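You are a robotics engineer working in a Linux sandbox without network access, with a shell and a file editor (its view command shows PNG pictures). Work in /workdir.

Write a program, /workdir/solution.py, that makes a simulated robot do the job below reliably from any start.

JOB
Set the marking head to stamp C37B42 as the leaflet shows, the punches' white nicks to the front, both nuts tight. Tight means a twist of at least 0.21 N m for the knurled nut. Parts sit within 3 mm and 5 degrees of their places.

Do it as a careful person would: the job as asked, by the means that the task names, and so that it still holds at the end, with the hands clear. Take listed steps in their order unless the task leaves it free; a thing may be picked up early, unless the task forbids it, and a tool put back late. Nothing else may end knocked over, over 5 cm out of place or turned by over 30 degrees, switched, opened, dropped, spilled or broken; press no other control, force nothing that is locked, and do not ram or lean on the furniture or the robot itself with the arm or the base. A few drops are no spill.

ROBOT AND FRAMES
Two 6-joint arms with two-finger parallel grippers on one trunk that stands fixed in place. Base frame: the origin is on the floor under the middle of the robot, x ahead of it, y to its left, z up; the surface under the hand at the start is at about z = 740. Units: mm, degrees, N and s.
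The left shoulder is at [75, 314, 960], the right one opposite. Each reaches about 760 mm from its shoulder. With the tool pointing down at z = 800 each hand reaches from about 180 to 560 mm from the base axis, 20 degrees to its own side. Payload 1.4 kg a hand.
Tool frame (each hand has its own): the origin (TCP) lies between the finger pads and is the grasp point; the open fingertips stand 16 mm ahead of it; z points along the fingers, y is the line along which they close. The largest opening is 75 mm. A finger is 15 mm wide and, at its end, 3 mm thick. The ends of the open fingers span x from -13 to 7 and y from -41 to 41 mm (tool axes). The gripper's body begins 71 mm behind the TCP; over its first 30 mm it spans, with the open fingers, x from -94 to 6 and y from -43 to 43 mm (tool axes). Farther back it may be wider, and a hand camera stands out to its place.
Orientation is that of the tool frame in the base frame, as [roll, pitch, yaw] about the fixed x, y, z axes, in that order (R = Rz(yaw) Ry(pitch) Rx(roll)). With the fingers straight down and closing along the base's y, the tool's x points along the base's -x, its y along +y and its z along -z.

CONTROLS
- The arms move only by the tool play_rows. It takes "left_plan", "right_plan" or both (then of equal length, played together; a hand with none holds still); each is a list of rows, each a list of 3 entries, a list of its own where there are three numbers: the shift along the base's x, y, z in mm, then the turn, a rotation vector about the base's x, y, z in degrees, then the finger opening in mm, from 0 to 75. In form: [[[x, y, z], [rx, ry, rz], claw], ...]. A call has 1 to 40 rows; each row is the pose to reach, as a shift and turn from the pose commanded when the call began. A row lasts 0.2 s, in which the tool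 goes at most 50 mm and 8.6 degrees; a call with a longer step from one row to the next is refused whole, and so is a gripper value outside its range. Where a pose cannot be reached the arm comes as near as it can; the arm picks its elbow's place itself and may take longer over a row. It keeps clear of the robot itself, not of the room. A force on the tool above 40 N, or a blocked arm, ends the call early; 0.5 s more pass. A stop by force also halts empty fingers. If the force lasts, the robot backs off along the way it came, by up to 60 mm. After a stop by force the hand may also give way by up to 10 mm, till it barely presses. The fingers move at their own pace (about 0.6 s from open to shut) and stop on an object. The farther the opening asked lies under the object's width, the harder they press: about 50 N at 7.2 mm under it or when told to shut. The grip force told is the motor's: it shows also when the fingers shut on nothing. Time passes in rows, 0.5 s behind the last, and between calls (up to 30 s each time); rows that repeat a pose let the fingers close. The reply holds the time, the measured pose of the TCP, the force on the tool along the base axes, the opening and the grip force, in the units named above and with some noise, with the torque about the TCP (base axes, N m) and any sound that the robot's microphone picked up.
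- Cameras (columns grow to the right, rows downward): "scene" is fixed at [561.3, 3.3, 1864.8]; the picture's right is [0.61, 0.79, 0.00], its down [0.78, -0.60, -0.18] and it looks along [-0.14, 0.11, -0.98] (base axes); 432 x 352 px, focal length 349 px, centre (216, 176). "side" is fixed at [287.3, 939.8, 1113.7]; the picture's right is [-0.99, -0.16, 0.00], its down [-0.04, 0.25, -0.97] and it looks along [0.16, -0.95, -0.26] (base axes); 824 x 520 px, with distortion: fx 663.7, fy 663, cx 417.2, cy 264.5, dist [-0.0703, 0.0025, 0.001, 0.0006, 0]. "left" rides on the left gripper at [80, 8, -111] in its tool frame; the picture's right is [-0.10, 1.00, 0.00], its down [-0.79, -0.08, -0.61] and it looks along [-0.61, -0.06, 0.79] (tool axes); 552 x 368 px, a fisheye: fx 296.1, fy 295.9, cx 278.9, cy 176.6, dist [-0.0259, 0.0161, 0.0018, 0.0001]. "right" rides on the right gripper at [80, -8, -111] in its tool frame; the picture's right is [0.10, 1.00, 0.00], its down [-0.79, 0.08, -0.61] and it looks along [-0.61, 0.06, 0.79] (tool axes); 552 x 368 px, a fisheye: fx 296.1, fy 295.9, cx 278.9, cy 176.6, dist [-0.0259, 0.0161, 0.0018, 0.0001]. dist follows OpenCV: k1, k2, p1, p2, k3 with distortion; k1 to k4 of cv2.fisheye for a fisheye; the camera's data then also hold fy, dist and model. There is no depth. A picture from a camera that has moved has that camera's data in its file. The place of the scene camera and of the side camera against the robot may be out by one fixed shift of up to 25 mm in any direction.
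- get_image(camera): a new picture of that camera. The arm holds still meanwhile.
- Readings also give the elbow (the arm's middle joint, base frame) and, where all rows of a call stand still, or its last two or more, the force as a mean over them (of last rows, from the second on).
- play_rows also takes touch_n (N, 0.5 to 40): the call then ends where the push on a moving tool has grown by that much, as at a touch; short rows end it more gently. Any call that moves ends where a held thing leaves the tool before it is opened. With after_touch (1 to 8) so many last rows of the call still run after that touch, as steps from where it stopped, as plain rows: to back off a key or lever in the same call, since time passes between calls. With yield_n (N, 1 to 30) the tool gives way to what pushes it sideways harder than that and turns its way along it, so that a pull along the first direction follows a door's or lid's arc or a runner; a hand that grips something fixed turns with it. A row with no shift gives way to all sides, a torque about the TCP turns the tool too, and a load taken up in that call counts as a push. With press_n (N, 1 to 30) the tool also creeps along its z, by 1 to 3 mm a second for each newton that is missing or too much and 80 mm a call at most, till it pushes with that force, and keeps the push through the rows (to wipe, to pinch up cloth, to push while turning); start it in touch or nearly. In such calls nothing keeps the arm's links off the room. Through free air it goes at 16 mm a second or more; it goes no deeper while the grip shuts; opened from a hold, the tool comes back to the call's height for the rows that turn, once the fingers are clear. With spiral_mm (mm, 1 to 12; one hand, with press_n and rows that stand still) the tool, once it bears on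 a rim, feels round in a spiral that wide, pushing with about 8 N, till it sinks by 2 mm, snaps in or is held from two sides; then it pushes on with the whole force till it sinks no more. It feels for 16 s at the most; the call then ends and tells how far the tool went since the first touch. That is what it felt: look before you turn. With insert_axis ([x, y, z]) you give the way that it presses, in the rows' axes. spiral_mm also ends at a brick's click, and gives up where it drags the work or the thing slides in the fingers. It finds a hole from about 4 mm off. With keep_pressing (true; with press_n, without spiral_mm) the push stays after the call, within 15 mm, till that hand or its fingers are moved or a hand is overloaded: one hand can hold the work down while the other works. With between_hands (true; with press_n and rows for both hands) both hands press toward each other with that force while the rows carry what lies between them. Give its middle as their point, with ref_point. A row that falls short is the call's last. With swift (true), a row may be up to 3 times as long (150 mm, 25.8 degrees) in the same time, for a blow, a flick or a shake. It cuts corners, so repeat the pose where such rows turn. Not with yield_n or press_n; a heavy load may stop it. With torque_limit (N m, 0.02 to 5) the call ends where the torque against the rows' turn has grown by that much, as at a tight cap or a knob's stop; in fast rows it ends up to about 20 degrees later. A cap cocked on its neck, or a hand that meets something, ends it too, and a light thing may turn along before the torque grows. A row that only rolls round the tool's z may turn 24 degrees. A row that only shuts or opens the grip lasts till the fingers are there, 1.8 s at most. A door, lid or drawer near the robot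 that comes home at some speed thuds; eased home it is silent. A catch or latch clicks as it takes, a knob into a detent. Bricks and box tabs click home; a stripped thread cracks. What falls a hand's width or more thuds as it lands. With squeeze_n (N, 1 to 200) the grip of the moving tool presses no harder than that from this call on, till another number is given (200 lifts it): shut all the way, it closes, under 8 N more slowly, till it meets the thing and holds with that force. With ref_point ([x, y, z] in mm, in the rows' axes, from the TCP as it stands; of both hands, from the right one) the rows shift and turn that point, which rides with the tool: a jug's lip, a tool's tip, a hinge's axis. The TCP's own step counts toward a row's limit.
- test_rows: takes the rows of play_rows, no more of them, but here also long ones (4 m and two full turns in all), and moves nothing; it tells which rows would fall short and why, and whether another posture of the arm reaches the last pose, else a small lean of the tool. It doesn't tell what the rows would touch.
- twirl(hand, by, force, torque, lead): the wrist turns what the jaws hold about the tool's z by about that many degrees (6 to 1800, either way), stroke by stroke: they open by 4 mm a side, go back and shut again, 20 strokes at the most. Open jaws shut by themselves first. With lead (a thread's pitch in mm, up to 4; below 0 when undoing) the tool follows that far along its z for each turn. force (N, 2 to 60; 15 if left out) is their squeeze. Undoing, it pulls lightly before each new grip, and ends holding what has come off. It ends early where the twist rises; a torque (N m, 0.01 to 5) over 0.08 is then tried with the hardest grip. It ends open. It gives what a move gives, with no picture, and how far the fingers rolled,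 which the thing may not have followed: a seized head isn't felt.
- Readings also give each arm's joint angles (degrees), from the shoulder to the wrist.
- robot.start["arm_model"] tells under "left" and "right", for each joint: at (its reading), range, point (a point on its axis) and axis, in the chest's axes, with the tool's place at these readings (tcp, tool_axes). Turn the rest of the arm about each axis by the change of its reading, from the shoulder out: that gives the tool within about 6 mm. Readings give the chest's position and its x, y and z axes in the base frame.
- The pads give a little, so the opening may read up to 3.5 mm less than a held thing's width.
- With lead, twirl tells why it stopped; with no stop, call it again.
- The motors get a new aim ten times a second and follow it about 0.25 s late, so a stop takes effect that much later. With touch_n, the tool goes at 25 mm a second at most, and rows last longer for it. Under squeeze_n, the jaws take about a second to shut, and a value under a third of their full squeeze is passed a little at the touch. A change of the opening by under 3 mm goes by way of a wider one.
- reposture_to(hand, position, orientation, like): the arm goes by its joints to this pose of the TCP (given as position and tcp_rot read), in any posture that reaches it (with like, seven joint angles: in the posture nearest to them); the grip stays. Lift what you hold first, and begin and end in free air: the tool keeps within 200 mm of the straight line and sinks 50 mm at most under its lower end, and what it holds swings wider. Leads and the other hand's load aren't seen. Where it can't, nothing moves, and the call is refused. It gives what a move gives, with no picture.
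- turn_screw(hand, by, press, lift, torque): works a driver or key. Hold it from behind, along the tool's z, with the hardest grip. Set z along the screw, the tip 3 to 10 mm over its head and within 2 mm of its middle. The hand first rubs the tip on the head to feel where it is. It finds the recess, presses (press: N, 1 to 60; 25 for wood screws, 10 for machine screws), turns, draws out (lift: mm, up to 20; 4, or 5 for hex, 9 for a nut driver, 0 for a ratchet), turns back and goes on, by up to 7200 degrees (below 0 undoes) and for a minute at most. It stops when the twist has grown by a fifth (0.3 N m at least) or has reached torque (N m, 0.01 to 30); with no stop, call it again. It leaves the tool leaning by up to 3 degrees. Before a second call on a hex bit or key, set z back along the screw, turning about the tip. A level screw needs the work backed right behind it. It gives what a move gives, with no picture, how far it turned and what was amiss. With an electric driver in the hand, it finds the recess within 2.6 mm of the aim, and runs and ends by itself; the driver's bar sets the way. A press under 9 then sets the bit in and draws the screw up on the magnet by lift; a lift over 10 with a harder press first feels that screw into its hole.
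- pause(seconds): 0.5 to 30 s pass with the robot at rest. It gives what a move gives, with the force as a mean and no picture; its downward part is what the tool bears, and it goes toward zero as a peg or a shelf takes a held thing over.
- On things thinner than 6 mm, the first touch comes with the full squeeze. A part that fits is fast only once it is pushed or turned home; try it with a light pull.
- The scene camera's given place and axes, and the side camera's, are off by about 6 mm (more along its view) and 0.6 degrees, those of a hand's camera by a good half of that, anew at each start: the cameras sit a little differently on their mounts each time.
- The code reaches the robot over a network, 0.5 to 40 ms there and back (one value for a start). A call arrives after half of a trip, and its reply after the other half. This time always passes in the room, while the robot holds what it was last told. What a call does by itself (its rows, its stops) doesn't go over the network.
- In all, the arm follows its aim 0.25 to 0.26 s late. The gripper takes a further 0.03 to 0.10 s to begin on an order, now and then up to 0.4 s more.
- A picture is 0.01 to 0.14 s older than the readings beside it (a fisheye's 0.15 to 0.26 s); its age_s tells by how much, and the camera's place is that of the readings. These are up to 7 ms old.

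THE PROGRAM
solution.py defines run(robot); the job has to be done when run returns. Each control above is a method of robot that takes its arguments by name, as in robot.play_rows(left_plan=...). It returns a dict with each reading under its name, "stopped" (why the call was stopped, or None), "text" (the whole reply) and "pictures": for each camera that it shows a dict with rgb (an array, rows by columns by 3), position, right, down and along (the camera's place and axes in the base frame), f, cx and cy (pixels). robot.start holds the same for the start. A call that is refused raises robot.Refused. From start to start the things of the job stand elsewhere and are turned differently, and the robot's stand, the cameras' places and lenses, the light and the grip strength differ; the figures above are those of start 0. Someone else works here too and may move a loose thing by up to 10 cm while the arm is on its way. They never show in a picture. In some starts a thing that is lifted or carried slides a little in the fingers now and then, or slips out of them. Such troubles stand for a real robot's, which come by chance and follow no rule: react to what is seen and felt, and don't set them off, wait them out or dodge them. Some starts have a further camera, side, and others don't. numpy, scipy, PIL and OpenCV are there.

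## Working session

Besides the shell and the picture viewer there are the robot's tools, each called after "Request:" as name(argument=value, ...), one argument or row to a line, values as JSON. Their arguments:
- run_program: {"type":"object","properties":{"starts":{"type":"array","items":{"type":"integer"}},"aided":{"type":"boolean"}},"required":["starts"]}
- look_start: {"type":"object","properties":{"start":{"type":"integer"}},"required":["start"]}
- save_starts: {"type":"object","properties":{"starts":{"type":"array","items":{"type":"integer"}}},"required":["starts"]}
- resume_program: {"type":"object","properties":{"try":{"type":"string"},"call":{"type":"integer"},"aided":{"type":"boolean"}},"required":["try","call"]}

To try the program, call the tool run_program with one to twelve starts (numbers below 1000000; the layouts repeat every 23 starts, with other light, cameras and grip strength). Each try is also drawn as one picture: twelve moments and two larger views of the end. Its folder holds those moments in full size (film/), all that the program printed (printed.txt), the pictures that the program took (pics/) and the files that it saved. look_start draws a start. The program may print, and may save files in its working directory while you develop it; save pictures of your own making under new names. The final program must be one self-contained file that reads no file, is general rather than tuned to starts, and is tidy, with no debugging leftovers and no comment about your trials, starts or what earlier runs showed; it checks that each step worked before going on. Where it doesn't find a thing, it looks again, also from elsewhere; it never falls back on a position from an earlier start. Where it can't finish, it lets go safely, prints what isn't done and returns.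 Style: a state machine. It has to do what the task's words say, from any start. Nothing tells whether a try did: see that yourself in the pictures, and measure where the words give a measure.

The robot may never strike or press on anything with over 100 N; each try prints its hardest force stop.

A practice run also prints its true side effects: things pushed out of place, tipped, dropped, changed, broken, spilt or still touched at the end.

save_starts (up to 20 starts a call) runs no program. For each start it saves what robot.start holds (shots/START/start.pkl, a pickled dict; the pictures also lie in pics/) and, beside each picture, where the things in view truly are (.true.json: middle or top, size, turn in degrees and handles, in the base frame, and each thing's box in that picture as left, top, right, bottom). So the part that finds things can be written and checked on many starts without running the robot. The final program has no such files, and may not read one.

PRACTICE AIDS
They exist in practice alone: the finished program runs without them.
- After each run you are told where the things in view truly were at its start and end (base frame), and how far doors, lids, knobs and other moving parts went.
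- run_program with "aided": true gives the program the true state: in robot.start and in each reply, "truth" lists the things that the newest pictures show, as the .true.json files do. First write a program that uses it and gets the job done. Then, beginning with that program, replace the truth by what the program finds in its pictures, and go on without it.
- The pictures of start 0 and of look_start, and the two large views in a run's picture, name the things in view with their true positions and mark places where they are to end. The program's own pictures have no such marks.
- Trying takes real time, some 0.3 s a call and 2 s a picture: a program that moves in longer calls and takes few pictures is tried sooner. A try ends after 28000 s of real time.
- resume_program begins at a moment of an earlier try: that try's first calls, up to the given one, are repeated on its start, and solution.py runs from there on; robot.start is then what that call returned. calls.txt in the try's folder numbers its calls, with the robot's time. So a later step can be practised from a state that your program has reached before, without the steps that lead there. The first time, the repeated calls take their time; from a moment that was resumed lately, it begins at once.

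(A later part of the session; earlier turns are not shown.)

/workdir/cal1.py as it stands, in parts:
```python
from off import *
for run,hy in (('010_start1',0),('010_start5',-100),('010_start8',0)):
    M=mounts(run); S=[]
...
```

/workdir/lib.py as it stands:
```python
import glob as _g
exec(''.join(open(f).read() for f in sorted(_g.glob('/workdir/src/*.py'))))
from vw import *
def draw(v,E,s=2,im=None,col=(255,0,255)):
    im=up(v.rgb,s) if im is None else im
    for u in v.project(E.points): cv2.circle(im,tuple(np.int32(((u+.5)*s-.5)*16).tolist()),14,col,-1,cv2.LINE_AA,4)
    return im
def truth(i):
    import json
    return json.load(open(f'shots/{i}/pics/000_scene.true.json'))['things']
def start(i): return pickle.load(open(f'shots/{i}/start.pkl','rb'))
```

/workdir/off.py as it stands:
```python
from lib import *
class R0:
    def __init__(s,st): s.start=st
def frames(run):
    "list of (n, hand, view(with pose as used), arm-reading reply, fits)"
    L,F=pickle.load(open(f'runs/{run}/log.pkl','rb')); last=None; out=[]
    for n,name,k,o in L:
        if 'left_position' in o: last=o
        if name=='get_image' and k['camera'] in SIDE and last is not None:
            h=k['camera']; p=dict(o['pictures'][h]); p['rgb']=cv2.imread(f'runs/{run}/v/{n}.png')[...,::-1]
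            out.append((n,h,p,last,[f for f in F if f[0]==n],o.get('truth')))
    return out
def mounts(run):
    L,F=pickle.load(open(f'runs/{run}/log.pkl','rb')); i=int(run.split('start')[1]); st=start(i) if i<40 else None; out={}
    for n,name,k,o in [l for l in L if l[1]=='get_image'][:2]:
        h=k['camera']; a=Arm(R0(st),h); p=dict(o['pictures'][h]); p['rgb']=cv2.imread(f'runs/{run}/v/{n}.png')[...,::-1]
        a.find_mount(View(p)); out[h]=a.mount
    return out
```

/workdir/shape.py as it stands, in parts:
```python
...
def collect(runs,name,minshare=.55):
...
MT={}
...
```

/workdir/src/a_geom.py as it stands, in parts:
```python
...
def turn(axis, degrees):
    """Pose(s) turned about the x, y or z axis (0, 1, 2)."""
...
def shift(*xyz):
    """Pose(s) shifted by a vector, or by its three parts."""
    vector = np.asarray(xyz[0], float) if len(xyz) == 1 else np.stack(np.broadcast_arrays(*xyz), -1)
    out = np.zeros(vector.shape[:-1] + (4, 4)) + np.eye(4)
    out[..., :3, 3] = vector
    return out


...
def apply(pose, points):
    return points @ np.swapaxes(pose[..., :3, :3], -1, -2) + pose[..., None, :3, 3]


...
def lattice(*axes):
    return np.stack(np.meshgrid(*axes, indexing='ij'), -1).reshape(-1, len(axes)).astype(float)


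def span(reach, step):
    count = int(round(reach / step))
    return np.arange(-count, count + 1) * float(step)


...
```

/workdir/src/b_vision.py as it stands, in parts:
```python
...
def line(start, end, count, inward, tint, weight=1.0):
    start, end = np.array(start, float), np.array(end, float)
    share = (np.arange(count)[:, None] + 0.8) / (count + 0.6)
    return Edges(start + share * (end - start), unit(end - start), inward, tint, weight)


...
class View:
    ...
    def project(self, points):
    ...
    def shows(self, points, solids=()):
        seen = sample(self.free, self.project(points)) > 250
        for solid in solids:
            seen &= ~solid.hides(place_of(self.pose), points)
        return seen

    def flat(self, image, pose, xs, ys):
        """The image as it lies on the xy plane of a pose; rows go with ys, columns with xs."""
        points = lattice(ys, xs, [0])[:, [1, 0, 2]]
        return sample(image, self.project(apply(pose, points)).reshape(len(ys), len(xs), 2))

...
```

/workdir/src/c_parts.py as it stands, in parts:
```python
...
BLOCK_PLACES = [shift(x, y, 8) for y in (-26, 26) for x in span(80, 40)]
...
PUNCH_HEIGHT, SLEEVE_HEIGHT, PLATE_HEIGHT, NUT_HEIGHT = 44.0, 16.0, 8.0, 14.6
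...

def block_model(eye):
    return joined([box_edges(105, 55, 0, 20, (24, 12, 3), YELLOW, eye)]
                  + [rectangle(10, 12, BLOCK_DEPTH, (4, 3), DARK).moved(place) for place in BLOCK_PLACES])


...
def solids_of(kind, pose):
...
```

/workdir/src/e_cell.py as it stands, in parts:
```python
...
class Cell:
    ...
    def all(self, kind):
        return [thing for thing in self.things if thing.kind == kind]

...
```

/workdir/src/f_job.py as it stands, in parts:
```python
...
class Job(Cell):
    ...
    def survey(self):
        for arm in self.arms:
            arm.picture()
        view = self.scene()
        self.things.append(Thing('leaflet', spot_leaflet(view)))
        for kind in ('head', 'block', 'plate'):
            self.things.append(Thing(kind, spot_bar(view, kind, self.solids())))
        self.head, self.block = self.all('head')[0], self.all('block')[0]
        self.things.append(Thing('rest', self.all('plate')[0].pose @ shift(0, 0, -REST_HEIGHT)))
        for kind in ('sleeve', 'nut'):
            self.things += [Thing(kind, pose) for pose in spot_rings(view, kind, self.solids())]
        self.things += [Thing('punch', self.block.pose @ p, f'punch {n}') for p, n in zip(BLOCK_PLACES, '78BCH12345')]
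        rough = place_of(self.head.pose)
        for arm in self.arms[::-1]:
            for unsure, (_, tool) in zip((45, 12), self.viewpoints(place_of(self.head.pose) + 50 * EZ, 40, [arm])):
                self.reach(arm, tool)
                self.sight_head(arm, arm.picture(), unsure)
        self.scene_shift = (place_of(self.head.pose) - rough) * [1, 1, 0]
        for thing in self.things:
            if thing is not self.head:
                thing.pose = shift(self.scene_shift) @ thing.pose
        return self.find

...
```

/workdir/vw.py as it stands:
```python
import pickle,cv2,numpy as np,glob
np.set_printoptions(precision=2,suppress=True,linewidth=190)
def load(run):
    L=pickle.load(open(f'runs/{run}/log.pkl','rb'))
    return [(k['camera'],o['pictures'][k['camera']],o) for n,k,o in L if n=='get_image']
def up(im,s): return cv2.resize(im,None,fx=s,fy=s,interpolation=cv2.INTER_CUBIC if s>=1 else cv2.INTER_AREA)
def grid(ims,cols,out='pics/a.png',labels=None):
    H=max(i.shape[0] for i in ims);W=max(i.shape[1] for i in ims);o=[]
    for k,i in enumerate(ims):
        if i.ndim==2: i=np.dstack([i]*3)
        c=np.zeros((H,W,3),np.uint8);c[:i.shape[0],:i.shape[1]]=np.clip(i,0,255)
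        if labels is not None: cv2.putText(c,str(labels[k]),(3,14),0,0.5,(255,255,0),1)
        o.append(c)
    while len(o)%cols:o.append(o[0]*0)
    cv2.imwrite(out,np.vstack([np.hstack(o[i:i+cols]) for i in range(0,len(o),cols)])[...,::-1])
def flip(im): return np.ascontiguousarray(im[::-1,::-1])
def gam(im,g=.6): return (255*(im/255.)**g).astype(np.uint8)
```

View /workdir/pics/a.png

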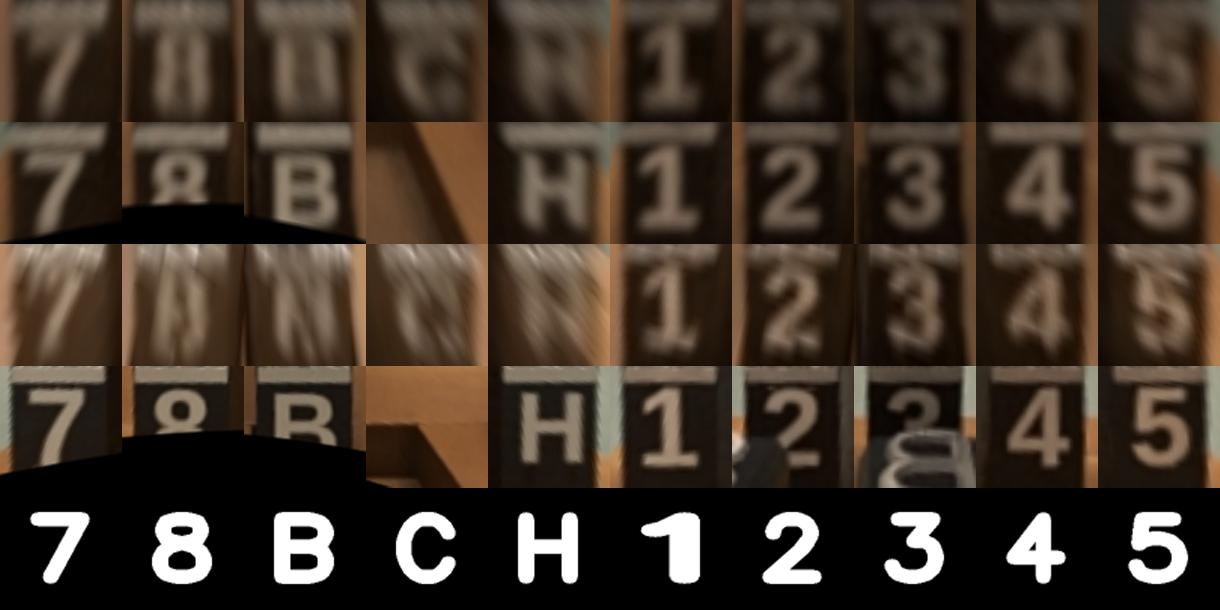

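```bash
cd /workdir && cat >> src/c_parts.py <<'E'
# ------------------------------------------------------------ reading punches

SIGNS = '1234578BCH'
# Where a punch shows its sign, and how wide and high: upright on its front, mirrored on its top.
SIGN_FACES = ((shift(0, -10, 27.9) @ turn(0, 90), 9.5, 12.5), (shift(0, 0, PUNCH_HEIGHT) @ turn(1, 180), 11.5, 15))


def sign_template(sign, width, height):
    """A sign in bold strokes, two pixels to the mm."""
    canvas = np.zeros((160, 160), np.uint8)
    cv2.putText(canvas, sign, (20, 130), cv2.FONT_HERSHEY_SIMPLEX, 4, 255, 18)
    if sign == '1':
        cv2.line(canvas, (38, 130), (90, 130), 255, 18)
    x, y, w, h = cv2.boundingRect(canvas)
    size = round(2 * width * (1.16 if sign.isalpha() else 0.95)), round(2 * height)
    strokes = cv2.resize(canvas[y:y + h, x:x + w], size, interpolation=cv2.INTER_AREA)
    return cv2.GaussianBlur(np.pad(np.float32(strokes), 1), (0, 0), 1.2, borderType=cv2.BORDER_CONSTANT)


def sign_scores(view, pose, solids):
    """How much a punch looks like each of the signs; a face counts by how well it is seen."""
    scores, red = np.zeros(len(SIGNS)), np.float32(view.rgb.min(2))
    for face, width, height in SIGN_FACES:
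        corners = apply(pose @ face, lattice((-0.5, 0.5), (-0.5, 0.5), [0]) * [width, height, 0])
        if view.shows(corners, solids).all():
            patch = view.flat(red, pose @ face, span(0.6 * width + 2.5, 0.5), -span(height / 2 + 2.5, 0.5))
            area = cv2.contourArea(np.float32(view.project(corners[[0, 1, 3, 2]])))
            scores += area / 300 * np.array([cv2.matchTemplate(patch, sign_template(sign, width, height),
                                                               cv2.TM_CCOEFF_NORMED).max() for sign in SIGNS])
    return scores


E
cat > t.py <<'E'
from shape import *
import lib
runs=['010_start1','010_start5','008_start1']
for r in runs[:2]: MT[r]=mounts(r)
MT['008_start1']=MT['010_start1']
ims=[];FA=SIGN_FACES
for r in runs:
  I=collect([r],'block_model')
  for i in I[:2 if r!='008_start1' else 1]:
    v,P=i[2],i[3]
    for pl in BLOCK_PLACES:
        ims.append(up(v.flat(v.rgb,P@pl@FA[1][0],span(10,.25),-span(10,.25)),1.5))
    for k in(0,1):
        lib.SIGN_FACES=FA[k:k+1]
        S=np.array([sign_scores(v,P@pl,[s for q in BLOCK_PLACES if q is not pl for s in solids_of('punch',P@q)]) for pl in BLOCK_PLACES])
        t=[SIGNS.index(c) for c in '78BCH12345'];own=S[range(10),t].copy();b=''.join(SIGNS[j] for j in S.argmax(1));S[range(10),t]=-9
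        print(r,i[1],k,b,own,own-S.max(1))
grid(ims,10)
E
python t.py
```

```text
010_start1 33 0 78BCH12341 [0.36 0.31 0.25 0.24 0.17 0.4  0.41 0.35 0.31 0.  ] [0.14 0.08 0.   0.01 0.01 0.09 0.08 0.07 0.06 0.  ]
010_start1 33 1 788CH11341 [1.35 1.36 0.83 0.88 0.67 0.59 0.   0.7  0.6  0.  ] [ 0.5   0.28 -0.04  0.32  0.08  0.11  0.    0.22  0.16  0.  ]
010_start1 37 0 78BCH12111 [0.56 0.7  0.81 0.93 0.75 0.43 0.54 0.   0.   0.  ] [0.17 0.17 0.16 0.31 0.09 0.08 0.14 0.   0.   0.  ]
010_start1 37 1 788C477141 [0.56 0.74 0.6  0.73 0.63 0.13 0.3  0.   0.36 0.  ] [ 0.29  0.11 -0.16  0.26 -0.   -0.06 -0.    0.    0.1   0.  ]
010_start5 30 0 7877H12345 [0.17 0.14 0.12 0.12 0.09 0.3  0.34 0.3  0.25 0.23] [ 0.08  0.03 -0.01 -0.    0.01  0.08  0.09  0.05  0.03  0.04]
010_start5 30 1 78BCH11341 [1.26 1.37 1.11 1.07 0.76 0.68 0.   0.86 0.89 0.  ] [0.47 0.32 0.13 0.32 0.02 0.13 0.   0.15 0.31 0.  ]
010_start5 35 0 78BCH12111 [0.61 0.8  1.02 1.26 1.07 0.   0.59 0.   0.   0.  ] [0.2  0.19 0.24 0.5  0.21 0.   0.18 0.   0.   0.  ]
010_start5 35 1 788CH77143 [0.35 0.46 0.37 0.49 0.49 0.08 0.19 0.   0.31 0.23] [ 0.16  0.06 -0.12  0.14  0.02 -0.06 -0.02  0.    0.11 -0.  ]
008_start1 17 0 78BCH12341 [0.49 0.62 0.71 0.81 0.69 0.4  0.49 0.5  0.48 0.  ] [0.17 0.15 0.14 0.26 0.1  0.09 0.11 0.06 0.06 0.  ]
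008_start1 17 1 788C472141 [0.56 0.76 0.59 0.82 0.62 0.13 0.33 0.   0.42 0.  ] [ 0.28  0.13 -0.15  0.32 -0.05 -0.07  0.02  0.    0.09  0.  ]
```

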